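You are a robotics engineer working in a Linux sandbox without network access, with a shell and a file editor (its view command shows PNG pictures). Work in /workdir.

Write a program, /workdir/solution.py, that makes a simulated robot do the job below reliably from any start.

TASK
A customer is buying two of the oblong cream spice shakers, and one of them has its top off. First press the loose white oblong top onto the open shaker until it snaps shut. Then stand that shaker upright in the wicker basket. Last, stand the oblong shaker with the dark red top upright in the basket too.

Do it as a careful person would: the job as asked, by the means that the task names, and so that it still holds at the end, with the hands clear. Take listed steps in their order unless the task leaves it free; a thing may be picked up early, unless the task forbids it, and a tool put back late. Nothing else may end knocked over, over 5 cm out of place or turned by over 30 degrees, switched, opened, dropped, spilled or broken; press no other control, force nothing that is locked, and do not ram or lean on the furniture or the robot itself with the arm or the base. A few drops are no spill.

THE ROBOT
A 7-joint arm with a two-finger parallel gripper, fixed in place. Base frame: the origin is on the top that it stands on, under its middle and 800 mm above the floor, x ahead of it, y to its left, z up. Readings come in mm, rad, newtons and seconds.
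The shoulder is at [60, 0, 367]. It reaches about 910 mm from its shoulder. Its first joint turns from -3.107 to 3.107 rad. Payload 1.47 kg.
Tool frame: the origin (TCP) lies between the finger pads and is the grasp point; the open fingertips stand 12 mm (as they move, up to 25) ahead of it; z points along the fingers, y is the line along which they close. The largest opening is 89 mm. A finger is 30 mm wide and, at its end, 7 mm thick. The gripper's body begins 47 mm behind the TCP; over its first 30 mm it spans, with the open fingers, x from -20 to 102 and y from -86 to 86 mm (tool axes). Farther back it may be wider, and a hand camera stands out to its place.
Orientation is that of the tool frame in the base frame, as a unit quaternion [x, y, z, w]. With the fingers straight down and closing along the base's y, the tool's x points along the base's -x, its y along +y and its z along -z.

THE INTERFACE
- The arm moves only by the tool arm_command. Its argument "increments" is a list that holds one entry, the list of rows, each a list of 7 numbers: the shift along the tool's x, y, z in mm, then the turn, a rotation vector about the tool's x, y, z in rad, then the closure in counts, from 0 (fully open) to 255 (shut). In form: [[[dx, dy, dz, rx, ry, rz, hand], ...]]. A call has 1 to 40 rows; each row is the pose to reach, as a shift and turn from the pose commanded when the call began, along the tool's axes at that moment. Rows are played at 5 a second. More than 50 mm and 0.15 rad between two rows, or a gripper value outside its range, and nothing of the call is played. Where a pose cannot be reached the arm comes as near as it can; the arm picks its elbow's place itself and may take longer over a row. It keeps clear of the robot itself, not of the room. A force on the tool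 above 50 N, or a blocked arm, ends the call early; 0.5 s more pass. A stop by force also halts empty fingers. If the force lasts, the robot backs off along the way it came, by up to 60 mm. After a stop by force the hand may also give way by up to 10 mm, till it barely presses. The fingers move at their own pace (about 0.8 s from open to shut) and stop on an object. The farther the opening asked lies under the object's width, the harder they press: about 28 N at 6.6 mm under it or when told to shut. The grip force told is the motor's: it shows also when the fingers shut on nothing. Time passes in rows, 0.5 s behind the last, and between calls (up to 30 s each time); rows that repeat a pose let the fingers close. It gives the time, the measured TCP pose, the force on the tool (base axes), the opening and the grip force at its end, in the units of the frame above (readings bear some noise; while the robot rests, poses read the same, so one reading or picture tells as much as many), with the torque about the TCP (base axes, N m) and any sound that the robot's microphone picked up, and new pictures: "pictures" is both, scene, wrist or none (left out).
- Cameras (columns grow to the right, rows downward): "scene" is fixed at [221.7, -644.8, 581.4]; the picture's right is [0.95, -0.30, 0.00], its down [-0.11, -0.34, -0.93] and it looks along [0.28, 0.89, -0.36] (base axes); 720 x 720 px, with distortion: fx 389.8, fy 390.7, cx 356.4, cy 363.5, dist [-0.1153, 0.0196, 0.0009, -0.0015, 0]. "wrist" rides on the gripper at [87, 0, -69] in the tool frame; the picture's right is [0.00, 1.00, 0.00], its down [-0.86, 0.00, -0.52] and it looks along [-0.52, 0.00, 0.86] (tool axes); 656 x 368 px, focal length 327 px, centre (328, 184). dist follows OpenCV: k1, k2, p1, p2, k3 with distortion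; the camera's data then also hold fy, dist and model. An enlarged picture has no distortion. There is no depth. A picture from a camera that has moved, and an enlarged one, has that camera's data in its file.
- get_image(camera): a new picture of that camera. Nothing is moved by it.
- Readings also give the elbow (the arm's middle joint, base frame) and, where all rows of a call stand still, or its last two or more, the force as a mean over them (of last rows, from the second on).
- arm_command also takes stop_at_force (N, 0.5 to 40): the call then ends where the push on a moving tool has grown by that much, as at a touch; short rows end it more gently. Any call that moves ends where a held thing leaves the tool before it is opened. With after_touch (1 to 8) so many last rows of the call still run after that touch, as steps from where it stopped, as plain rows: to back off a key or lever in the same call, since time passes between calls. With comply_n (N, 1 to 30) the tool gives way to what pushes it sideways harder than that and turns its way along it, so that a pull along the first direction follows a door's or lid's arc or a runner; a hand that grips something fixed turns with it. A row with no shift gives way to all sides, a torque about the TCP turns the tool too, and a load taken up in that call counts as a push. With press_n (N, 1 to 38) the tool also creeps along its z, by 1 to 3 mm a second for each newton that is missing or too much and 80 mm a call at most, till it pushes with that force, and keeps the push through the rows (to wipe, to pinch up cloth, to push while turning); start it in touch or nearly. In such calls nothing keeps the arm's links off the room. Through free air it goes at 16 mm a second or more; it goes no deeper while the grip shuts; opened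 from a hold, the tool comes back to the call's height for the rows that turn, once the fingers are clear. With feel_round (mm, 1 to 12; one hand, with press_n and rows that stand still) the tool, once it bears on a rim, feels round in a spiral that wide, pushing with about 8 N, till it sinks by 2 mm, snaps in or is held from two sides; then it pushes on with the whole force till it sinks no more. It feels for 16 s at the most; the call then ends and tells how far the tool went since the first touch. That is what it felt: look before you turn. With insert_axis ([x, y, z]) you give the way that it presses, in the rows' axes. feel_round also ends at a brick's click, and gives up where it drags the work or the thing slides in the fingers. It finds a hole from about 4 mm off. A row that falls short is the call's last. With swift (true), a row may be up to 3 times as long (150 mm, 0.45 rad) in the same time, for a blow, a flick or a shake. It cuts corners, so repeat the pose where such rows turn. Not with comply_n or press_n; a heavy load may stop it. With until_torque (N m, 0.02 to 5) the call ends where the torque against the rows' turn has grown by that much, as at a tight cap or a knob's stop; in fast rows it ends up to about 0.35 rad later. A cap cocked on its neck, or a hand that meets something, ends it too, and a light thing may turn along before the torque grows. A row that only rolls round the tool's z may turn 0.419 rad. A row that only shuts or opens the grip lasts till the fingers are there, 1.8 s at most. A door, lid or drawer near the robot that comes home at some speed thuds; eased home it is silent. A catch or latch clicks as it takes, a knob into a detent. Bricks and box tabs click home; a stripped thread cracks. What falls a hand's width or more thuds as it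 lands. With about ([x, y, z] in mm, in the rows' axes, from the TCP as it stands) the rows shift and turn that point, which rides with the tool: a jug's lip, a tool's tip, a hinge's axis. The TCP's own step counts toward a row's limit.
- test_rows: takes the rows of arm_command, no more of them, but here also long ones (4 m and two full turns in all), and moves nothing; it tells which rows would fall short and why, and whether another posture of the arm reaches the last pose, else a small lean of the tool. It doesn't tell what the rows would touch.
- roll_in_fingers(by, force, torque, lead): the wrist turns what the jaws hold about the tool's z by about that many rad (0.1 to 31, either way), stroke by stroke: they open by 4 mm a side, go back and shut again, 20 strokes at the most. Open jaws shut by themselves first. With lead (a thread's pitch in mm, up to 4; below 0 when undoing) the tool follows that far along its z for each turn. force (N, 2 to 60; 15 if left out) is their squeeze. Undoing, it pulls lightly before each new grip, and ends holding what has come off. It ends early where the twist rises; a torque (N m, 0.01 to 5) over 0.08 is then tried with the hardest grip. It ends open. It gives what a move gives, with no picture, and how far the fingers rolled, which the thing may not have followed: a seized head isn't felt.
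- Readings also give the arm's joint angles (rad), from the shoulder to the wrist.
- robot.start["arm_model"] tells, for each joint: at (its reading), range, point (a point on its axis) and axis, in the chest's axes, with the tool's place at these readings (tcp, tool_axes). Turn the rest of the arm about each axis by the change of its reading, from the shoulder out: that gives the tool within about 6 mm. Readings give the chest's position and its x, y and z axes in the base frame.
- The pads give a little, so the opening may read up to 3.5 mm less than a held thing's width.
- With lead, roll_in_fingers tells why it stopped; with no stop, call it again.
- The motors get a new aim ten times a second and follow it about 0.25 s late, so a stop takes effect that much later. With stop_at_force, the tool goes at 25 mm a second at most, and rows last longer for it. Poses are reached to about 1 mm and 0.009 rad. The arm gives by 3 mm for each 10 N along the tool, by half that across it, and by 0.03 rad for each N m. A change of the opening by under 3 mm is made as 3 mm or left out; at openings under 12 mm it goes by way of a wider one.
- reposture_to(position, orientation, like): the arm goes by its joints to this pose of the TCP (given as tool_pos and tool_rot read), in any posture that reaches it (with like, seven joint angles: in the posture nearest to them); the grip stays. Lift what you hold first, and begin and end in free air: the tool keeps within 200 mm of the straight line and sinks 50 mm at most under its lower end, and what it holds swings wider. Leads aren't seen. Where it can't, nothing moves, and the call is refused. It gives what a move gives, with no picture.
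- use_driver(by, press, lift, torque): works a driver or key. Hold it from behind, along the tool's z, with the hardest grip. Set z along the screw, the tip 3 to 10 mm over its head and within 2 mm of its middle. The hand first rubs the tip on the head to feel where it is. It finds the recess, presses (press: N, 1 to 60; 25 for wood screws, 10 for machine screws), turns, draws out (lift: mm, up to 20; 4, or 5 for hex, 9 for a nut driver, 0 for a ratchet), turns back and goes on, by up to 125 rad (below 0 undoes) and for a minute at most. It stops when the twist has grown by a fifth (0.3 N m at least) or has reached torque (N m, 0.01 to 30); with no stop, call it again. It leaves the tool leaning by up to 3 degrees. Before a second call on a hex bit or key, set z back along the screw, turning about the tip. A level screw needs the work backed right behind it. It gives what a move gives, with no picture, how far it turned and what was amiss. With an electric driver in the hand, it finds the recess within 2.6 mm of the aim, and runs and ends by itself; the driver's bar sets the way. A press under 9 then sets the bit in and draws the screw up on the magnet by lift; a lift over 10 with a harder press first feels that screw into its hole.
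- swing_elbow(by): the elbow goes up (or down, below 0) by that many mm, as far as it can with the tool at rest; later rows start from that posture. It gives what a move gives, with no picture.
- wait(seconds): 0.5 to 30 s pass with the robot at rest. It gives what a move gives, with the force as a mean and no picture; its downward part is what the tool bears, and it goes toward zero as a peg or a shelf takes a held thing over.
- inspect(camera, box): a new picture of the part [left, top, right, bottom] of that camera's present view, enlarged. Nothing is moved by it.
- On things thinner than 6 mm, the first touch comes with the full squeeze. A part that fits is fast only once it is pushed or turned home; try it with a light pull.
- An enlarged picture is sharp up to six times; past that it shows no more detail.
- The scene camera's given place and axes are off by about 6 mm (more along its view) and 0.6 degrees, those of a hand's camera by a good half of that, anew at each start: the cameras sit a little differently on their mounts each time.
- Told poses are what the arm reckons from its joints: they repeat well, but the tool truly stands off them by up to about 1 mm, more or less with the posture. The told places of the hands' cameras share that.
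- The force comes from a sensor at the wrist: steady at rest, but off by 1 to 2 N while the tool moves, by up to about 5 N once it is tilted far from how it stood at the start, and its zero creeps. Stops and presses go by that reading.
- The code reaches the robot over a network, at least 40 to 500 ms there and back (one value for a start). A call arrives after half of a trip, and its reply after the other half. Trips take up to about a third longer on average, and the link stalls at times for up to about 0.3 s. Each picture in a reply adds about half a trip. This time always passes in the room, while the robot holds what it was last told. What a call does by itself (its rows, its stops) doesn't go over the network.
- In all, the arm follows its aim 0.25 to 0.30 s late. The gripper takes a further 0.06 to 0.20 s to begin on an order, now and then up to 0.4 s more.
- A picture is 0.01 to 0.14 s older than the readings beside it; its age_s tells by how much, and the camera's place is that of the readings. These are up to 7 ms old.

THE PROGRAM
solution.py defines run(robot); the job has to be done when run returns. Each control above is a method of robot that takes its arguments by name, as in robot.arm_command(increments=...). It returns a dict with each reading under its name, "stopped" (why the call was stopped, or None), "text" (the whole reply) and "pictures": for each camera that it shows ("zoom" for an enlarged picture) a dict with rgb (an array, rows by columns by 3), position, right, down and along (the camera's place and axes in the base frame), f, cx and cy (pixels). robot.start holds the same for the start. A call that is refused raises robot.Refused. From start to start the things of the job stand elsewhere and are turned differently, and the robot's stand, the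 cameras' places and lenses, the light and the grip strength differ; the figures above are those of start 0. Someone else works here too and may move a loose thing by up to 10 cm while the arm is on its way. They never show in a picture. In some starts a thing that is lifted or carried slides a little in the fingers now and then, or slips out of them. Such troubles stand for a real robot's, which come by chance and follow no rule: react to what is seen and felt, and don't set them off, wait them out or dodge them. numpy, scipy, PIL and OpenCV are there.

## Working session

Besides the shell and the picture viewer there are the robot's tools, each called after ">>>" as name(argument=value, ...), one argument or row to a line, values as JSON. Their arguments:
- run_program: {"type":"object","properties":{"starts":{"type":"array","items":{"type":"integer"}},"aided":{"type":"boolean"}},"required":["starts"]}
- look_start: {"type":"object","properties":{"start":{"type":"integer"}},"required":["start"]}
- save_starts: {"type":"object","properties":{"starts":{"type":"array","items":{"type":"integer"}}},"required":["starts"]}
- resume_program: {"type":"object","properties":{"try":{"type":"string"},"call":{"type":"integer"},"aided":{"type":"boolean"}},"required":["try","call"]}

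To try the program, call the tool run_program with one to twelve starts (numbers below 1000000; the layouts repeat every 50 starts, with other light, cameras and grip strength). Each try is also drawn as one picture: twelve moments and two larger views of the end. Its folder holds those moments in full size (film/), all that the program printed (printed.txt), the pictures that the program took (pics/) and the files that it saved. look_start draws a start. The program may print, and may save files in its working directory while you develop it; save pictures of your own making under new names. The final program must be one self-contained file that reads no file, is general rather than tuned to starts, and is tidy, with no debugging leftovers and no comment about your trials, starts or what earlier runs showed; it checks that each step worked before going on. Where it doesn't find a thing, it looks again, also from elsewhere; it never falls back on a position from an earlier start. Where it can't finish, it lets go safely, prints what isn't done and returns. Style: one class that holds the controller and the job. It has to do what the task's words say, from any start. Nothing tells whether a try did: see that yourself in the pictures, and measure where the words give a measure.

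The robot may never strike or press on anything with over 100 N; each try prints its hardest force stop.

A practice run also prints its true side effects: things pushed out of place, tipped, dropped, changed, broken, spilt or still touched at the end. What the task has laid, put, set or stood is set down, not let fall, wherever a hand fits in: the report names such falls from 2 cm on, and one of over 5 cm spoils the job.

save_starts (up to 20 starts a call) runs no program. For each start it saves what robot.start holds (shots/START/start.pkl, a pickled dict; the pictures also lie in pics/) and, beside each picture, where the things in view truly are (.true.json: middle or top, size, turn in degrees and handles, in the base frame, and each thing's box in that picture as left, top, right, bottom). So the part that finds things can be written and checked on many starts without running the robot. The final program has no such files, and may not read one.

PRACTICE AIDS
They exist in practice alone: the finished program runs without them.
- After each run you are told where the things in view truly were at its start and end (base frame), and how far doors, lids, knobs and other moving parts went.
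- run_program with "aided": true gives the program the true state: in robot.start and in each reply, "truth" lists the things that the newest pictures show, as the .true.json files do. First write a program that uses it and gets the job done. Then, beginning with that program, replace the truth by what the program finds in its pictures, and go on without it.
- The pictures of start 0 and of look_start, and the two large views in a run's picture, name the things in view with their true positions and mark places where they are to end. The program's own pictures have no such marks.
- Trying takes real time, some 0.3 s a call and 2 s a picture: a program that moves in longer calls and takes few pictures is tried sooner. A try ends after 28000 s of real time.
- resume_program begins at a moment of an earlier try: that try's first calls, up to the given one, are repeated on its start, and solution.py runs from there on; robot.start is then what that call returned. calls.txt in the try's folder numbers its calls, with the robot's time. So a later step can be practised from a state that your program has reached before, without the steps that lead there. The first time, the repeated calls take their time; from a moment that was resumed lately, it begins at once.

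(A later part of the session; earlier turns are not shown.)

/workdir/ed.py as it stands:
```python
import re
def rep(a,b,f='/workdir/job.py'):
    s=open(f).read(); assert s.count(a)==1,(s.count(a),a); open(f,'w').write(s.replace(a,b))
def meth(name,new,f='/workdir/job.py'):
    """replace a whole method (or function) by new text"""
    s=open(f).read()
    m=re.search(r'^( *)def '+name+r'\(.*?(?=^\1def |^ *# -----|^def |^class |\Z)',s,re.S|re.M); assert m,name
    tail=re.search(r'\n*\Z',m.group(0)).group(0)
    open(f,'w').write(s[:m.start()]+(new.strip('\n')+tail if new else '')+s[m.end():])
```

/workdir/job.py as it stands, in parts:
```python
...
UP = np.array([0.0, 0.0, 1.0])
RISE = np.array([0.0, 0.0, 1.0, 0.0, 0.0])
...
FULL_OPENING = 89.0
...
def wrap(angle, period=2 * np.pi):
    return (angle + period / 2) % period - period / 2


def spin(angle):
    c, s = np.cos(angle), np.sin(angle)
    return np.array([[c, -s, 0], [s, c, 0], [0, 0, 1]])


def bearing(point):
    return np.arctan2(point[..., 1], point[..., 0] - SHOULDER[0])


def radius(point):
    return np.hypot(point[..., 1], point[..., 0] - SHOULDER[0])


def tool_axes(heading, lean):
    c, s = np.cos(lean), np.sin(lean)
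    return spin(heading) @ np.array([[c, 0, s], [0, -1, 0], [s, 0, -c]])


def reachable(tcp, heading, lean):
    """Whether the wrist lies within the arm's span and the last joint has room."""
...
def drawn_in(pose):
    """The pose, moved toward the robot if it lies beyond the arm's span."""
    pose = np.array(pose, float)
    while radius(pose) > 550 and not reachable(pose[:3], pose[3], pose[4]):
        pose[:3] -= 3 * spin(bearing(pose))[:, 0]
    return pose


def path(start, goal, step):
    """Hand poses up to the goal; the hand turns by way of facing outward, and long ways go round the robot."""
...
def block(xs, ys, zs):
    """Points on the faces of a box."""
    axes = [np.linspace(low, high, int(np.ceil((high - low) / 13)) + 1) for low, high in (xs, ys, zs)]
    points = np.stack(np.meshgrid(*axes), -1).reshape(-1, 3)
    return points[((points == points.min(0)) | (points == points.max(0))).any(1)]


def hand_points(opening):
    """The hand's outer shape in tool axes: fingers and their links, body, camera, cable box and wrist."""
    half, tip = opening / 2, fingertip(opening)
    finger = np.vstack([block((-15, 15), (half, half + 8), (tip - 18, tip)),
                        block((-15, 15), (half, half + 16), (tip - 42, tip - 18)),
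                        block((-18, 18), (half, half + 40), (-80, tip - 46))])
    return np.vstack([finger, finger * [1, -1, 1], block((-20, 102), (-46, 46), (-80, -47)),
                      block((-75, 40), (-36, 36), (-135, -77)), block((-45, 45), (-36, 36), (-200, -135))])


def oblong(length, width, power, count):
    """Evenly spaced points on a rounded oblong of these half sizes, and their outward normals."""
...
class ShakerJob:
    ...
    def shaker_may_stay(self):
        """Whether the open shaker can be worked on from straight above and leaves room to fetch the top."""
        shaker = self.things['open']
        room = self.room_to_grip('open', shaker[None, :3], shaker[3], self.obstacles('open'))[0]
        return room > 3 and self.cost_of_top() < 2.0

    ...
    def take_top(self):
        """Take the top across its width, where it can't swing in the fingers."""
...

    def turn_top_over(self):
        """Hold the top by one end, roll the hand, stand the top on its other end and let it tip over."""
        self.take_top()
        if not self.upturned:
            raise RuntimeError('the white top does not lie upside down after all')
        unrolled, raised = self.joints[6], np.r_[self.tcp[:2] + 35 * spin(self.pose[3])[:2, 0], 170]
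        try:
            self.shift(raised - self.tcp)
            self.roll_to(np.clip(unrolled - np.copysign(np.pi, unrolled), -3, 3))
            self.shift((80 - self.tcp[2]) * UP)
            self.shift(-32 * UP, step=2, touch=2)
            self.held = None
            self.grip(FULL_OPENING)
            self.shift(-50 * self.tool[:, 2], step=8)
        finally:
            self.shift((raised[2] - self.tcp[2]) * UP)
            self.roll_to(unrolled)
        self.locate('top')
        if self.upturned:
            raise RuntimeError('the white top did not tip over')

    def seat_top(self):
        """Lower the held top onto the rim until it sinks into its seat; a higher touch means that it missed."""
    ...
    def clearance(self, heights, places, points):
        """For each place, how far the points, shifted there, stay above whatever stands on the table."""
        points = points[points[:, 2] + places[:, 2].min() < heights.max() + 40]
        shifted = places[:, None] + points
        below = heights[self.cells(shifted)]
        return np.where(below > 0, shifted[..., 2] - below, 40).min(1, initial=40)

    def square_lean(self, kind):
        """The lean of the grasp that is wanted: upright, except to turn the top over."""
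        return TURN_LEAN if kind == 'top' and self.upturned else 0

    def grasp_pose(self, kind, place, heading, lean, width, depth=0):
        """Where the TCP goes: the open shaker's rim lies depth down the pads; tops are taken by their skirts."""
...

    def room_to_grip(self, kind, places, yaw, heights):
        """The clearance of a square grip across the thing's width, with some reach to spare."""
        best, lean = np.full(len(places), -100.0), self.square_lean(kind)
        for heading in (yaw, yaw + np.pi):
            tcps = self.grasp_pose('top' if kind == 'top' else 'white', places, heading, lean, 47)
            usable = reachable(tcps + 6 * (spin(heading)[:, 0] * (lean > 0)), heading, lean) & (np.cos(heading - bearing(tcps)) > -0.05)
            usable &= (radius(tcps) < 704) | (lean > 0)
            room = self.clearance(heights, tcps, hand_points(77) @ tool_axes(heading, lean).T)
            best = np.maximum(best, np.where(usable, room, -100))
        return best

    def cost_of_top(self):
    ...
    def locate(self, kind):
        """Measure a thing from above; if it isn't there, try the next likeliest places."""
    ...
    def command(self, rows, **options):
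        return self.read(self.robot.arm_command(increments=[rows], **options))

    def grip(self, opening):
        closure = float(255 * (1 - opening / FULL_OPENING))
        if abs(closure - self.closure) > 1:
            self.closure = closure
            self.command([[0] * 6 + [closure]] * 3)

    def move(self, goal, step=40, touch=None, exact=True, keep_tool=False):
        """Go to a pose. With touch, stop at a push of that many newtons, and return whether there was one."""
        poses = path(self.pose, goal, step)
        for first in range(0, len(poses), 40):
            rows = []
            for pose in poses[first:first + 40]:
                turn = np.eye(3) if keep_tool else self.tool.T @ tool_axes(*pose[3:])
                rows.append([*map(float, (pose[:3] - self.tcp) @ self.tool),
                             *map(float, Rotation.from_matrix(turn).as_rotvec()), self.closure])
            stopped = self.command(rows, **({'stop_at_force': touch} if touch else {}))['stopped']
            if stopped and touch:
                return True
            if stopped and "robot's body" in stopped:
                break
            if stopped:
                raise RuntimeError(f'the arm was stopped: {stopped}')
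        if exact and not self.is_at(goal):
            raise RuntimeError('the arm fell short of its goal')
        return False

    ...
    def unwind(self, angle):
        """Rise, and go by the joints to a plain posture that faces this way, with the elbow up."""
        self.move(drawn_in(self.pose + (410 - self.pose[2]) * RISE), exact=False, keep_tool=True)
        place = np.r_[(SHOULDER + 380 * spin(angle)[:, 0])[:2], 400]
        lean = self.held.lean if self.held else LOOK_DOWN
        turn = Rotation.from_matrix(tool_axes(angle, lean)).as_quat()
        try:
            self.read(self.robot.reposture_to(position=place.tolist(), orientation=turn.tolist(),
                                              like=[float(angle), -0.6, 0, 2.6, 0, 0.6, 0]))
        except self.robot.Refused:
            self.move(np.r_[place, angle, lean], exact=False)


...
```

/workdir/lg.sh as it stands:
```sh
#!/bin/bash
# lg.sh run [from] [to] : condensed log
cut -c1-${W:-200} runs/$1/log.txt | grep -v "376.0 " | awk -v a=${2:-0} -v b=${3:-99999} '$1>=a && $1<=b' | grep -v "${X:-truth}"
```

>>> resume_program(
  try="runs/021_start87",
  call=107,
  aided=true,
)

```text
start 87: the program ran to its end; ended at 290 s after 76 calls; force stops 0; side effects: none; picture: runs/022_start87/film.png
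truly, at the start (base frame, mm): paprika-labeled shaker middle [686.0, 0.0, 30.0], turned -172.0 degrees; wicker basket middle [476.0, -28.0, 41.0], turned 168.0 degrees; pepper-labeled shaker middle [270.0, 20.0, 30.0], turned -90.0 degrees; pepper-labeled shaker flap middle [270.0, -4.0, 65.0], turned to -0.0 degrees (shut 0.0, open 120.0); pepper-labeled shaker top middle [270.0, 20.0, 59.0], turned -90.0 degrees
truly, at the end (base frame, mm): paprika-labeled shaker middle [686.0, 0.0, 30.0], turned -172.0 degrees; wicker basket middle [476.0, -28.0, 41.0], turned 168.0 degrees; paprika-labeled shaker flap middle [681.0, -81.0, 14.0], turned to -0.0 degrees (shut 0.0, open 120.0); paprika-labeled shaker top middle [690.0, -64.0, 8.0], turned -116.0 degrees; kitchen scale tare button middle [720.0, 164.0, 19.0], slid to -0.0 (shut 0.0, open 2.0); scale power switch middle [598.0, 164.0, 22.0], slid to 0.0 (shut 0.0, open 8.0); coin middle [500.0, 160.0, 1.0], turned -90.0 degrees; salt-labeled shaker flap middle [916.0, 170.0, 65.0], turned to -0.0 degrees (shut 0.0, open 120.0); coin middle [455.0, 160.0, 1.0], turned -20.0 degrees; kitchen scale middle [665.0, 250.0, 9.0], turned 0.0 degrees; salt-labeled shaker top middle [915.0, 190.0, 59.0], turned -86.0 degrees; salt-labeled shaker middle [915.0, 190.0, 30.0], turned -86.0 degrees
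truly, parts that move: pepper-labeled shaker flap turns from 0 (shut) to 120 (open) degrees: -0 at the start, -0 to -0 on the way, -0 at the end; scale power switch slides from 0 (shut) to 8 (open) mm: 0 at the start, 0 to 0 on the way, 0 at the end; paprika-labeled shaker flap turns from 0 (shut) to 120 (open) degrees: -0 at the start, -0 to 0.2 on the way, -0 at the end; salt-labeled shaker flap turns from 0 (shut) to 120 (open) degrees: -0 at the start, -0 to -0 on the way, -0 at the end; kitchen scale tare button slides from 0 (shut) to 2 (open) mm: -0 at the start, -0 to -0 on the way, -0 at the end; cash box key turns from 0 (shut) to 90 (open) degrees: 0 at the start, 0 to 0 on the way, 0 at the end; dial turns from 0 (shut) to 355 (open) degrees: 0 at the start, 0 to 0 on the way, 0 at the end; cash box lid turns from 0 (shut) to 105 (open) degrees: -0 at the start, -0 to -0 on the way, -0 at the end
Trouble: row 1 steps farther than a row can; nothing moved
Trouble: row 1 steps farther than a row can; nothing moved
Trouble: row 1 steps farther than a row can; nothing moved
Trouble: row 1 steps farther than a row can; nothing moved
Trouble: row 1 steps farther than a row can; nothing moved
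Trouble: row 1 steps farther than a row can; nothing moved
Trouble: row 1 steps farther than a row can; nothing moved
Trouble: row 1 steps farther than a row can; nothing moved
Could not withdraw: row 1 steps farther than a row can; nothing moved
Not done: press the white top onto the open shaker; stand the white-topped shaker in the basket; stand the red-topped shaker in the basket
calls 76 time 288.4
```

```bash
cd /workdir && W=200 X=zzzz ./lg.sh 022_start87 21 77 | sed 's/BK=[^;]*;//; s/RED=[^;]*//; s/the force on the tool.*//; s/BK=.*deg$//; s/SH=[^;]*;//' | head -70
```

```text
  21  204.2     truth   TOP=[686.0, 77.0, 8.0] -112.0deg tilt180
  21  204.2  things {'basket': '[472.9 -27.7 0.00 -0.22]', 'red': '[270.0 20.1 0.00 1.57]', 'open': '[686.3 0.21 0.00 0.14]', 'top': '[687.7 77.7 0.00 1.20]'} {shift=[3.70 2.10 -1.50], turn=[0.00 0.00
  21  204.2 close_shaker
  21  204.2   locate top
  21  204.2     travel [649.3 72.9 160.9 0.12 0.55]
  24  213.7       truth   TOP=[686.0, 77.0, 8.0] -112.0deg tilt180
  24  213.7     fit top [687.7 77.7 0.00 1.20] -> [686.5 77.2 0.00 1.18] 67.8deg q=0.99
  24  213.7   turn_top_over
  24  213.7     take_top
  24  213.7       bring_near top
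  24  213.7         pick top
  24  213.7           travel [686.5 77.2 99.6 1.18 0.00]
  27  218.5             truth   TOP=[686.0, 77.0, 8.0] -112.0deg tilt180
  27  218.5           fit top [686.5 77.2 0.00 1.18] -> [686.0 76.4 0.00 1.19] 67.9deg q=0.94
  30  223.3           *  {'stop_at_force': 6} tcp [686.0, 76.4, 31.2] F [0.4, -0.2, 0.0] w 70.4 
  30  223.3           feel_table
  31  225.7             *  {'stop_at_force': 3} tcp [686.3, 76.2, 18.8] F [0.4, 0.0, 0.4] w 70.4 stopped in row 9: 
  32  226.6            = feel_table True 
  32  226.6            table_height 0.48
  34  229.1          = pick {kind=top, pose=[686.5 77.2 24.6 1.18 0.00], lean=0.00, width=47.00, room=40.00, opening=71.00, offset=[-0.60 0.03 24.6], yaw=0, square=False, cost=0.05} 
  34  229.1         choose_site {kind=top, pose=[686.5 77.2 24.6 1.18 0.00], lean=0.00, width=47.00, room=40.00, opening=71.00, offset=[-0.60 0.03 24.6], yaw=0, square=False, cost=0.05}
  34  229.1          = choose_site {place=[683.7 -87.9 0.00], pose=[683.8 -87.3 24.6 1.31 0.00], cost=1.19, enclosed=False} 
  34  229.1         put_down {place=[683.7 -87.9 0.00], pose=[683.8 -87.3 24.6 1.31 0.00], cost=1.19, enclosed=False}
  34  229.1           travel [683.8 -87.3 38.6 1.31 0.00]
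  38  237.3           *  {'stop_at_force': 3} tcp [684.3, -87.5, 24.9] F [0.4, 0.0, 0.5] w 47.3 stopped in row 10: 
  42  243.0         locate top
  42  243.0           travel [645.5 -82.5 160.9 -0.14 0.55]
  45  248.4             truth   TOP=[684.0, -87.0, 8.0] -105.0deg tilt180; 
  45  248.4           fit top [683.7 -87.9 0.00 1.31] -> [684.4 -87.6 0.00 1.31] 74.9deg q=0.99
  45  248.4       pick top
  45  248.4         travel [662.5 -169.2 70.0 1.31 0.96]
  47  253.2          q [-1.17 1.61 1.19 1.15 -0.41 1.18 -1.75]
  48  254.5           truth   TOP=[684.0, -87.0, 8.0] -105.0deg tilt180; 
  48  254.5         fit top [684.4 -87.6 0.00 1.31] -> [684.9 -85.1 0.00 1.31] 74.8deg q=0.95
  51  259.3         *  {'stop_at_force': 6} tcp [678.0, -112.6, 30.8] F [0.4, 1.1, 0.8] w 70.7 
  51  259.3         feel_table
  52  261.3           *  {'stop_at_force': 3} tcp [678.5, -112.6, 23.2] F [0.1, 1.3, 2.2] w 70.7 stopped in row 7: 
  53  262.2          = feel_table True 
  53  262.2          table_height 0.43
  59  268.0        = pick {kind=top, pose=[678.4 -109.8 27.0 1.31 0.96], lean=0.96, width=47.00, room=40.00, opening=71.00, offset=[-8.9 0.43 33.6], yaw=0, square=True, cost=-0.97} 
  60  269.8     roll_to 1.40
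  63  279.1     *  {'stop_at_force': 2} tcp [688.0, -73.5, 53.0] F [0.4, 1.4, 1.2] w 45.9 stopped in row 17: 
  66  284.4     roll_to -1.74
  67  288.4     locate top
  67  288.4       travel [646.6 -79.9 160.9 -0.14 0.55]
  68  288.4         REFUSED arm_command row 1 steps farther than a row can; nothing moved
  68  288.4       !! travel Refused('row 1 steps farther than a row can; nothing moved')
  68  288.4     !! locate Refused('row 1 steps farther than a row can; nothing moved')
  68  288.4   !! turn_top_over Refused('row 1 steps farther than a row can; nothing moved')
  68  288.4 !! close_shaker Refused('row 1 steps farther than a row can; nothing moved')
  68  288.4 let_go
  69  288.4   REFUSED arm_command row 1 steps farther than a row can; nothing moved
  69  288.4 !! let_go Refused('row 1 steps farther than a row can; nothing moved')
  69  288.4 let_go
  70  288.4   REFUSED arm_command row 1 steps farther than a row can; nothing moved
  70  288.4 !! let_go Refused('row 1 steps farther than a row can; nothing moved')
  70  288.4 let_go
  71  288.4   REFUSED arm_command row 1 steps farther than a row can; nothing moved
  71  288.4 !! let_go Refused('row 1 steps farther than a row can; nothing moved')
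  71  288.4 let_go
  72  288.4   REFUSED arm_command row 1 steps farther than a row can; nothing moved
  72  288.4 !! let_go Refused('row 1 steps farther than a row can; nothing moved')
  72  288.4 let_go
  73  288.4   REFUSED arm_command row 1 steps farther than a row can; nothing moved
  73  288.4 !! let_go Refused('row 1 steps farther than a row can; nothing moved')
  73  288.4 let_go
  74  288.4   REFUSED arm_command row 1 steps farther than a row can; nothing moved
  74  288.4 !! let_go Refused('row 1 steps farther than a row can; nothing moved')
  74  288.4 let_go
  75  288.4   REFUSED arm_command row 1 steps farther than a row can; nothing moved
```

View /workdir/runs/022_start87/film.png

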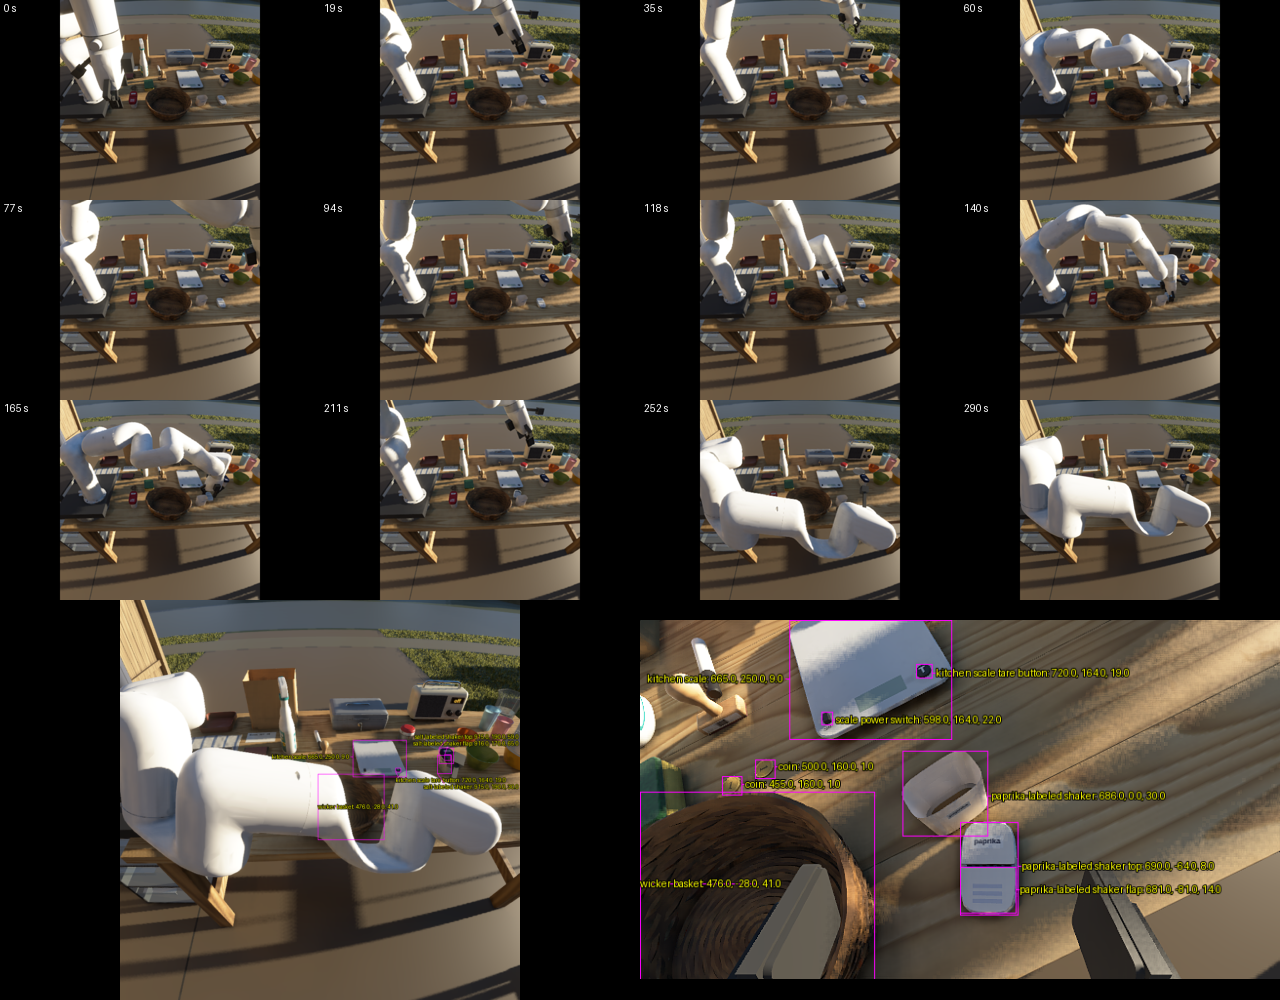

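```bash
cd /workdir && python3 - <<'E'
from ed import *
meth('turn_top_over','''    def turn_top_over(self):
        """Hold the top by one end, roll the hand, stand the top on its other end and let it tip over."""
        self.take_top()
        if not self.upturned:
            raise RuntimeError('the white top does not lie upside down after all')
        unrolled, roll = self.tool, -np.copysign(min(np.pi, 3 + abs(self.joints[6])), self.joints[6])
        try:
            self.glide(13 * spin(self.pose[3])[:, 0] + 140 * UP)
            self.glide(turn=roll * UP)
            self.glide((80 - self.tcp[2]) * UP)
            self.glide((53 - self.tcp[2]) * UP, step=2, touch=3)
            self.held = None
            self.grip(FULL_OPENING)
            self.glide(-50 * self.tool[:, 2], step=8)
        finally:
            self.glide((170 - self.tcp[2]) * UP)
            x, y, _ = self.tool[:, 0] @ unrolled
            self.glide(turn=-(wrap(np.arctan2(y, x) - roll / 2) + roll / 2) * UP)
        self.locate('top')
        if self.upturned:
            raise RuntimeError('the white top did not tip over')
''')
meth('shift','''    def glide(self, way=0 * UP, turn=0 * UP, step=25, touch=None):
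        """Shift the tool in a straight line (base axes) and turn it by a rotation vector (its own axes)."""
        count = int(max(np.linalg.norm(way) / step, np.linalg.norm(turn) / 0.14)) + 1
        whole = np.r_[way @ self.tool, turn]
        self.command([[*map(float, whole * (row + 1) / count), self.closure] for row in range(count)],
                     **({'stop_at_force': touch} if touch else {}))
''')
meth('roll_to','')
rep("touch=None, exact=True, keep_tool=False):","touch=None, exact=True):")
rep('''        poses = path(self.pose, goal, step)
        for first''','''        askew = Rotation.from_matrix(self.tool.T @ tool_axes(*self.pose[3:]))
        if askew.magnitude() > 0.025:
            self.glide(turn=askew.as_rotvec())
        poses = path(self.pose, goal, step)
        for first''')
rep('''                turn = np.eye(3) if keep_tool else self.tool.T @ tool_axes(*pose[3:])
                rows.append([*map(float, (pose[:3] - self.tcp) @ self.tool),
                             *map(float, Rotation.from_matrix(turn).as_rotvec()), self.closure])
''','''                turn = Rotation.from_matrix(self.tool.T @ tool_axes(*pose[3:])).as_rotvec()
                rows.append([*map(float, np.r_[(pose[:3] - self.tcp) @ self.tool, turn]), self.closure])
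''')
rep("self.move(drawn_in(self.pose + (410 - self.pose[2]) * RISE), exact=False, keep_tool=True)","self.glide(drawn_in(self.pose + (410 - self.pose[2]) * RISE)[:3] - self.tcp, step=40)")
rep('''block((-45, 45), (-36, 36), (-200, -135))])''','''block((-45, 45), (-36, 36), (-200, -135)),
                      oblong(85, 85, 2, 24)[0] - 205 * UP, oblong(125, 125, 2, 36)[0] - 247 * UP])''')
rep('''body, camera, cable box and wrist."""''','''body, camera, cable box, and the wrist's bend."""''')
meth('room_to_grip','''    def room_to_grip(self, kind, places, yaw, heights):
        """The clearance of a square grip across the thing's width, with some reach to spare."""
        best, lean = np.full(len(places), -100.0), self.square_lean(kind)
        for heading in (yaw, yaw + np.pi):
            tcps = self.grasp_pose('top' if kind == 'top' else 'white', places, heading, lean, 47)
            usable = (reachable(tcps * [1.01, 1.01, 1], heading, lean) & ((radius(tcps) < 704) | (lean > 0))
                      & (np.cos(heading - bearing(tcps)) > -0.05))
            room = self.clearance(heights, tcps, hand_points(77) @ tool_axes(heading, lean).T)
            best = np.maximum(best, np.where(usable, room, -100))
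        return best
''')
E
python3 - <<'E'
import sys; sys.path.insert(0,'/workdir')
import job as S, numpy as np
for z in (24,70,76,161):
    print(z,[r for r in range(600,800) if S.reachable(np.array([60.+r,0,z]),0,0)][-1])
E
```

```text
24 709
70 715
76 715
161 715
```

```bash
cd /workdir && wc -l job.py && sed -n 1,420p job.py
```

```text
1023 job.py
"""Snap the white top onto the open shaker, then stand that shaker and the red-topped one in the basket.

Lengths are in mm and angles in rad. A thing's pose is (x, y, z of its foot, yaw of its long axis).
The hand's pose is (x, y, z, heading, lean): its camera side faces the heading, and the lean tips
the fingers from straight down toward the heading.
"""
from types import SimpleNamespace as Record

import cv2
import numpy as np
from scipy.ndimage import distance_transform_edt
from scipy.optimize import least_squares, minimize
from scipy.spatial.transform import Rotation

SHOULDER = np.array([60.0, 0.0, 367.0])
CAMERA = np.array([87.0, 0.0, -69.0])
UP = np.array([0.0, 0.0, 1.0])
RISE = np.array([0.0, 0.0, 1.0, 0.0, 0.0])
LOOK_DOWN = 0.545  # the lean at which the hand camera looks straight down
TURN_LEAN = np.radians(55)  # rolled by half a turn at this lean, the hand turns a flat load well past upright
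FULL_OPENING = 89.0
SURVEY_HEIGHT = 376.0
SURVEY_STEP = 0.35
CELL = 2.0  # of the maps of the table
SEAT = 52.0  # height of the top's lower edge where it sits loosely on the shaker
BASKET_FLOOR = 7.0
ATTEMPTS = 8

# layers: (height, half length, half width) of rounded oblongs, the widest first; power: their squareness;
# cue: what sets the thing off from the table; levels: the heights at which it is searched for;
# hollow: half sizes of an inner edge; sure: the rating from which a find counts.
SHAPES = {
    'open': Record(name='open shaker', layers=((60, 32.1, 19.6), (1, 29.2, 17.8)), power=3.9, cue='pale',
                   levels=(15, 35, 55), hollow=(24, 12), sure=0.4),
    'top': Record(name='white top', layers=((11, 39, 23.5), (0.5, 39, 23.5), (15, 37.3, 22.5)), power=3.8,
                  cue='pale', levels=(4, 11), hollow=None, sure=0.62),
    'white': Record(name='white-topped shaker', layers=((62, 39, 23.5), (51.5, 39, 23.5), (66, 37.3, 22.5)),
                    power=3.8, cue='pale', levels=(56, 66), hollow=None, sure=0.55),
    'red': Record(name='red-topped shaker', layers=((61, 49.8, 23.5), (51.5, 49.8, 23.5), (66, 47.3, 22.1)),
                  power=3.9, cue='red', levels=(56, 66), hollow=None, sure=0.5),
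    'basket': Record(name='basket', layers=((79, 131, 106.5),), power=2.0, cue='dark',
                     levels=(79,), hollow=None, sure=0.4),
}


# ---------------------------------------------------------------- geometry

def wrap(angle, period=2 * np.pi):
    return (angle + period / 2) % period - period / 2


def spin(angle):
    c, s = np.cos(angle), np.sin(angle)
    return np.array([[c, -s, 0], [s, c, 0], [0, 0, 1]])


def bearing(point):
    return np.arctan2(point[..., 1], point[..., 0] - SHOULDER[0])


def radius(point):
    return np.hypot(point[..., 1], point[..., 0] - SHOULDER[0])


def tool_axes(heading, lean):
    c, s = np.cos(lean), np.sin(lean)
    return spin(heading) @ np.array([[c, 0, s], [0, -1, 0], [s, 0, -c]])


def reachable(tcp, heading, lean):
    """Whether the wrist lies within the arm's span and the last joint has room."""
    along = tool_axes(heading, lean)[:, 2]
    wrist = tcp - 247 * along - SHOULDER
    ahead = wrist @ along
    span = np.hypot(ahead, np.linalg.norm(wrist - ahead[..., None] * along, axis=-1) - 76)
    return (span <= 641) & (span >= 125) & (np.abs(wrap(heading - bearing(tcp))) < 1.8)


def drawn_in(pose):
    """The pose, moved toward the robot if it lies beyond the arm's span."""
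    pose = np.array(pose, float)
    while radius(pose) > 550 and not reachable(pose[:3], pose[3], pose[4]):
        pose[:3] -= 3 * spin(bearing(pose))[:, 0]
    return pose


def path(start, goal, step):
    """Hand poses up to the goal; the hand turns by way of facing outward, and long ways go round the robot."""
    start, goal = np.array(start, float), np.array(goal, float)
    for pose in (start, goal):
        pose[3] = bearing(pose) + wrap(pose[3] - bearing(pose))
    change = goal - start
    length = np.linalg.norm(change[:3])
    long_way = np.linalg.norm(change[:2]) > 150
    sweep = bearing(goal) - bearing(start)
    if long_way:
        length = max(length, np.linalg.norm([radius(goal) - radius(start), change[2],
                                             sweep * max(radius(goal), radius(start))]))
    count = int(np.ceil(max(length / step, np.hypot(*change[3:]) / 0.12, 1)))
    share = np.arange(1, count + 1) / count
    poses = start + share[:, None] * change
    if long_way:
        reach = radius(start) + share * (radius(goal) - radius(start))
        angle = bearing(start) + share * sweep
        poses[:, 0], poses[:, 1] = SHOULDER[0] + reach * np.cos(angle), reach * np.sin(angle)
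    return poses


def fingertip(opening):
    """How far the fingertips stand ahead of the TCP; they swing forward as they close."""
    return np.sqrt(55 ** 2 - (opening / 2 - 9) ** 2) - 30


def block(xs, ys, zs):
    """Points on the faces of a box."""
    axes = [np.linspace(low, high, int(np.ceil((high - low) / 13)) + 1) for low, high in (xs, ys, zs)]
    points = np.stack(np.meshgrid(*axes), -1).reshape(-1, 3)
    return points[((points == points.min(0)) | (points == points.max(0))).any(1)]


def hand_points(opening):
    """The hand's outer shape in tool axes: fingers and their links, body, camera, cable box, and the wrist's bend."""
    half, tip = opening / 2, fingertip(opening)
    finger = np.vstack([block((-15, 15), (half, half + 8), (tip - 18, tip)),
                        block((-15, 15), (half, half + 16), (tip - 42, tip - 18)),
                        block((-18, 18), (half, half + 40), (-80, tip - 46))])
    return np.vstack([finger, finger * [1, -1, 1], block((-20, 102), (-46, 46), (-80, -47)),
                      block((-75, 40), (-36, 36), (-135, -77)), block((-45, 45), (-36, 36), (-200, -135)),
                      oblong(85, 85, 2, 24)[0] - 205 * UP, oblong(125, 125, 2, 36)[0] - 247 * UP])


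def oblong(length, width, power, count):
    """Evenly spaced points on a rounded oblong of these half sizes, and their outward normals."""
    angle = np.linspace(0, 2 * np.pi, 721)
    unit = np.c_[np.cos(angle), np.sin(angle)]
    unit /= (np.abs(unit) ** power).sum(1, keepdims=True) ** (1 / power)
    arc = np.r_[0, np.cumsum(np.linalg.norm(np.diff(unit * [length, width], axis=0), axis=1))]
    stops = (np.arange(count) + 0.5) / count * arc[-1]
    unit = np.c_[np.interp(stops, arc, unit[:, 0]), np.interp(stops, arc, unit[:, 1]), np.zeros(count)]
    normals = np.sign(unit) * np.abs(unit) ** (power - 1) / [length, width, 1]
    return unit * [length, width, 0], normals / np.linalg.norm(normals, axis=1, keepdims=True)


def footprint(kind, margin):
    _, length, width = SHAPES[kind].layers[0]
    return oblong(length + margin, width + margin, SHAPES[kind].power, 36)[0]


def silhouette(kind, eye):
    """The points of a thing that form its outline as seen from the eye, and their normals, in its own axes."""
    shape = SHAPES[kind]
    _, length, width = shape.layers[0]
    points, normals = oblong(length, width, shape.power, 72)
    stack = np.array([points * [a / length, b / width, 0] + z * UP for z, a, b in shape.layers])
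    spread = ((stack - eye) * normals).sum(-1) / (eye[2] - stack[..., 2])
    return stack[spread.argmax(0), np.arange(len(points))], normals


# ---------------------------------------------------------------- pictures

def blur(image, sigma):
    return cv2.GaussianBlur(image, (2 * int(2.5 * sigma) + 1,) * 2, sigma)


def disc(size):
    return cv2.getStructuringElement(cv2.MORPH_ELLIPSE, (2 * int(size / CELL) + 1,) * 2)


def project(view, points):
    local = (points - view.eye) @ view.axes.T
    return view.centre + view.f * local[..., :2] / np.maximum(local[..., 2:], 1)


def sample(image, pixels):
    """The image's values at an array (rows, columns, 2) of pixels; NaN outside."""
    return cv2.remap(image, pixels.astype(np.float32), None, cv2.INTER_LINEAR, borderValue=np.nan)


def cues(rgb):
    """Maps in which the things stand out from the wood, in sun and shade alike."""
    r, g, b = np.log(rgb.astype(np.float32) + 6).transpose(2, 0, 1)
    grey = (r + g + b) / 3
    detail = blur(grey, 0.9) - blur(grey, 4)
    gloom = np.maximum(np.median(g) - 0.55 - g, 0)
    return {'pale': blur(2 * b - 1.5 * r - 2.5 * gloom, 0.8), 'red': blur(2 * (r - g), 0.8),
            'dark': blur(-b, 1.5), 'grain': detail / np.sqrt(blur(detail ** 2, 5) + 0.012 ** 2)}


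def find_edges(view, kind, pose, reach):
    """Look across the expected outline, up to reach either way, for the steepest fall of the thing's cue."""
    turn = spin(pose[3])
    points, normals = silhouette(kind, (view.eye - pose[:3]) @ turn)
    placed = pose[:3] + points @ turn.T
    pixels = project(view, placed)
    tangent = project(view, placed + np.cross(UP, normals) @ turn.T) - pixels
    across = tangent[:, ::-1] * [-1, 1] / np.maximum(np.linalg.norm(tangent, axis=1, keepdims=True), 1e-6)
    span = np.clip(reach * view.f / np.linalg.norm(placed.mean(0) - view.eye), 2.5, 40)
    steps = np.arange(-int(2 * span) - 3, int(2 * span) + 4) / 2
    profile = sample(view.cues[SHAPES[kind].cue], pixels[:, None] + steps[:, None] * across[:, None])
    fall, steps = profile[:, :-4] - profile[:, 4:], steps[2:-2]
    seen = np.isfinite(fall[:, np.abs(steps) <= 2.5]).all(1)
    fall = np.nan_to_num(fall)
    best = (fall * (1 - 0.5 * (steps / span) ** 2))[:, 1:-1].argmax(1) + 1
    before, peak, after = (fall[np.arange(len(best)), best + k] for k in (-1, 0, 1))
    offset = steps[best] + np.clip((after - before) / np.maximum(4 * (2 * peak - before - after), 1e-6), -0.5, 0.5)
    return Record(view=view, points=points, pixels=pixels + offset[:, None] * across, across=across,
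                  seen=seen, weight=np.clip(peak / 0.22, 0, 1) * seen)


def fit(kind, views, pose, reaches=(8, 4, 2)):
    """Fit a thing's outline to the views. Returns its pose and the share of the outline that lies on an edge."""
    coarse = 2.5 if kind == 'basket' else 1.0
    pose = np.array(pose, float)

    def misses(change):
        place, turn = pose[:3] + [change[0], change[1], 0], spin(pose[3] + change[2] / 40)
        gaps = [((project(e.view, place + e.points @ turn.T) - e.pixels) * e.across).sum(1) for e in edges]
        return (np.concatenate(gaps) + change[3]) / coarse

    for reach in reaches:
        edges = [find_edges(view, kind, pose, reach * coarse) for view in views]
        edges = [e for e in edges if e.seen.mean() > 0.25]
        if not edges:
            return pose, 0.0
        weight = np.concatenate([e.weight for e in edges])
        # The fourth unknown is how much fatter the picture's blur makes the outline.
        change = least_squares(lambda c: np.r_[misses(c) * weight, c[:3] * 0.03, np.full(6, 0.4 * c[3])],
                               np.zeros(4), loss='soft_l1' if reach > 5 else 'cauchy', f_scale=0.8, max_nfev=20).x
        on_edge = weight * np.exp(-0.5 * (misses(change) / 1.3) ** 2)
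        pose = pose + [change[0], change[1], 0, change[2] / 40]
    return pose, on_edge.sum() / sum(e.seen.sum() for e in edges)


def find_hinge(view, pose):
    """The top's pose, slid lengthwise and turned until its dark hinge line lies across its middle."""
    shifts, turns = (grid.ravel() for grid in np.meshgrid(np.arange(-12, 12, 0.25), np.arange(-0.16, 0.16, 0.005)))
    along, across = np.broadcast_arrays(shifts[:, None] - np.outer(turns, range(-19, 20)), np.arange(-19, 20))
    lines = np.dstack([along, across, np.full(along.shape, 15)])
    behind, on, ahead = (sample(view.cues['dark'], project(view, pose[:3] + (lines + [x, 0, 0]) @ spin(pose[3]).T))
                         for x in (-2.5, 0, 2.5))
    best = np.nan_to_num(on - np.maximum(behind, ahead)).mean(1).argmax()
    return pose + np.r_[shifts[best] * spin(pose[3])[:, 0], turns[best]]


def shows_sieve(view, pose):
    """Whether the top lies upside down: one half of it then shows the chequer of the sieve's holes."""
    patch = np.stack(np.broadcast_arrays(np.arange(5, 27)[:, None], np.arange(-12, 13), 4), -1)
    halves = np.array([sample(view.cues['dark'], project(view, pose[:3] + patch @ spin(pose[3] + turn).T))
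                       for turn in (0, np.pi)])
    steps = halves[:, 3:] - halves[:, :-3]
    return np.median(np.nan_to_num(np.abs(steps[..., 3:] - steps[..., :-3])), (1, 2)).max() > 0.045


class ShakerJob:
    """The controller, with what it knows of the table, and the job."""

    def __init__(self, robot):
        self.robot = robot
        self.closure = 0.0
        self.held = None
        self.snapped = False
        self.upturned = False
        self.mount = Record(shift=np.zeros(3), turn=np.zeros(3), zoom=1.0, known=False)
        self.table_height = 0.0
        self.columns = [0.0, SURVEY_STEP, -SURVEY_STEP]
        self.things = {}
        self.runners_up = {}
        self.heights = None
        self.read(robot.start)

    # ------------------------------------------------------------ the job

    def run(self):
        steps = [('press the white top onto the open shaker', self.close_shaker),
                 ('stand the white-topped shaker in the basket', lambda: self.stand_in_basket('white')),
                 ('stand the red-topped shaker in the basket', lambda: self.stand_in_basket('red'))]
        while steps and self.attempt(steps[0][1]):
            steps.pop(0)
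        try:
            self.let_go()
        except (RuntimeError, self.robot.Refused) as trouble:
            print('Could not withdraw:', trouble)
        print('Not done: ' + '; '.join(text for text, _ in steps) if steps else 'Done.')

    def attempt(self, step):
        """Try a step; after any trouble put down what is held, look the table over and try again."""
        troubled = False
        for _ in range(ATTEMPTS):
            try:
                if troubled or self.heights is None:
                    self.let_go()
                    self.survey()
                step()
                return True
            except (RuntimeError, self.robot.Refused) as trouble:
                print('Trouble:', trouble)
                troubled = True
        return False

    def close_shaker(self):
        if self.snapped:
            return
        if 'white' not in self.things:
            self.locate('top')
            if self.upturned:
                self.turn_top_over()
            self.locate('open')
            if not self.shaker_may_stay():
                self.bring_near('open')
            self.take_top()
            if self.upturned:
                raise RuntimeError('the white top lies upside down')
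            self.seat_top()
        self.press_top()

    def shaker_may_stay(self):
        """Whether the open shaker can be worked on from straight above and leaves room to fetch the top."""
        shaker = self.things['open']
        room = self.room_to_grip('open', shaker[None, :3], shaker[3], self.obstacles('open'))[0]
        return room > 3 and self.cost_of_top() < 2.0

    def bring_near(self, kind):
        """Move a thing to a free place that the hand can reach from straight above."""
        self.pick(kind)
        self.put_down(self.choose_site(self.held))
        self.locate(kind)

    def take_top(self):
        """Take the top across its width, where it can't swing in the fingers."""
        for _ in range(3):
            if self.choose_grasp('top').square:
                break
            self.bring_near('top')
        if not self.pick('top').square:
            raise RuntimeError('no square hold on the white top')

    def turn_top_over(self):
        """Hold the top by one end, roll the hand, stand the top on its other end and let it tip over."""
        self.take_top()
        if not self.upturned:
            raise RuntimeError('the white top does not lie upside down after all')
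        unrolled, roll = self.tool, -np.copysign(min(np.pi, 3 + abs(self.joints[6])), self.joints[6])
        try:
            self.glide(13 * spin(self.pose[3])[:, 0] + 140 * UP)
            self.glide(turn=roll * UP)
            self.glide((80 - self.tcp[2]) * UP)
            self.glide((53 - self.tcp[2]) * UP, step=2, touch=3)
            self.held = None
            self.grip(FULL_OPENING)
            self.glide(-50 * self.tool[:, 2], step=8)
        finally:
            self.glide((170 - self.tcp[2]) * UP)
            x, y, _ = self.tool[:, 0] @ unrolled
            self.glide(turn=-(wrap(np.arctan2(y, x) - roll / 2) + roll / 2) * UP)
        self.locate('top')
        if self.upturned:
            raise RuntimeError('the white top did not tip over')

    def seat_top(self):
        """Lower the held top onto the rim until it sinks into its seat; a higher touch means that it missed."""
        for misses, nudge in enumerate([(0, 0), (0, 0), (0, 0.9), (0, -0.9), (1.8, 0), (-1.8, 0)]):
            seat = self.aim_top()
            seat[:2] += spin(seat[3])[:2, :2] @ nudge
            self.move(np.r_[seat[:2], self.pose[2], seat[3:]])
            self.settle(seat + 12 * RISE)
            self.move(self.pose - (self.pose[2] - seat[2] + 3) * RISE, step=1.5, touch=3)
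            if self.pose[2] < seat[2] + 1.8 + 0.5 * misses:
                self.things['white'] = self.things.pop('open')
                self.release()
                del self.things['top']
                return
            self.move(self.pose + 6 * RISE)
        raise RuntimeError('the top does not sink onto the rim')

    def aim_top(self):
        """Measure the rim and the held top in one picture. Returns the hand's pose that joins them."""
        rim, grasp = self.things['open'], self.held
        for _ in range(3):
            heading = bearing(rim) + wrap(rim[3] - bearing(rim), np.pi)
            seat = np.r_[rim[:3] + SEAT * UP - tool_axes(heading, grasp.lean) @ grasp.offset, heading, grasp.lean]
            back = np.r_[spin(heading) @ [-46, 0, 85], 0, 0]
            self.travel(seat + back)
            view = self.look(mask_load=False)
            expected, rim = rim, self.confirm('open', view)
            top = np.r_[self.tcp + self.tool @ (grasp.offset * [1, 0, 1]), self.pose[3]]
            top = fit('top', [view], find_hinge(view, top), (2, 1.5))[0]
            grasp.offset, grasp.yaw = (top[:3] - self.tcp) @ self.tool, wrap(top[3] - self.pose[3], np.pi)
            if np.linalg.norm(rim[:2] - expected[:2]) < 5:
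                break
        turn = wrap(rim[3] - top[3], np.pi)
        return np.r_[rim[:3] + SEAT * UP + spin(turn) @ (self.tcp - top[:3]), self.pose[3] + turn, grasp.lean]

    def press_top(self):
        """Press on the middle of the seated top with the shut fingertips, harder and harder, until it snaps."""
        shaker = self.things['white']
        heading = bearing(shaker) + wrap(shaker[3] - bearing(shaker), np.pi)
        self.travel([shaker[0], shaker[1], 150, heading, 0])
        shaker = self.confirm('white', self.look())
        on_top = np.r_[shaker[:2], SEAT + 15 + fingertip(0), heading, 0]
        self.grip(0)
        self.settle(on_top + 14 * RISE)
        self.move(on_top - 5 * RISE, step=2, touch=3)
        if abs(self.pose[2] - on_top[2]) < 3.2:
            for force in (14, 22, 30, 38, 38):
                if not self.snapped:
                    self.command([[0] * 6 + [self.closure]] * 6, press_n=force, comply_n=2)
            for force in (12, 2):
                self.command([[0] * 6 + [self.closure]] * 5, press_n=force, comply_n=2)
        self.move(self.pose + 50 * RISE, step=10, exact=False)
        self.grip(FULL_OPENING)
        if not self.snapped:
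            self.things['top'] = self.confirm('white', self.look()) + [0, 0, SEAT, 0]
            self.things['open'] = self.things.pop('white')
            self.bring_near('top')
            raise RuntimeError('the top did not snap shut')

    def stand_in_basket(self, kind):
        self.locate('basket')
        self.locate(kind)
        if not self.in_basket(kind):
```

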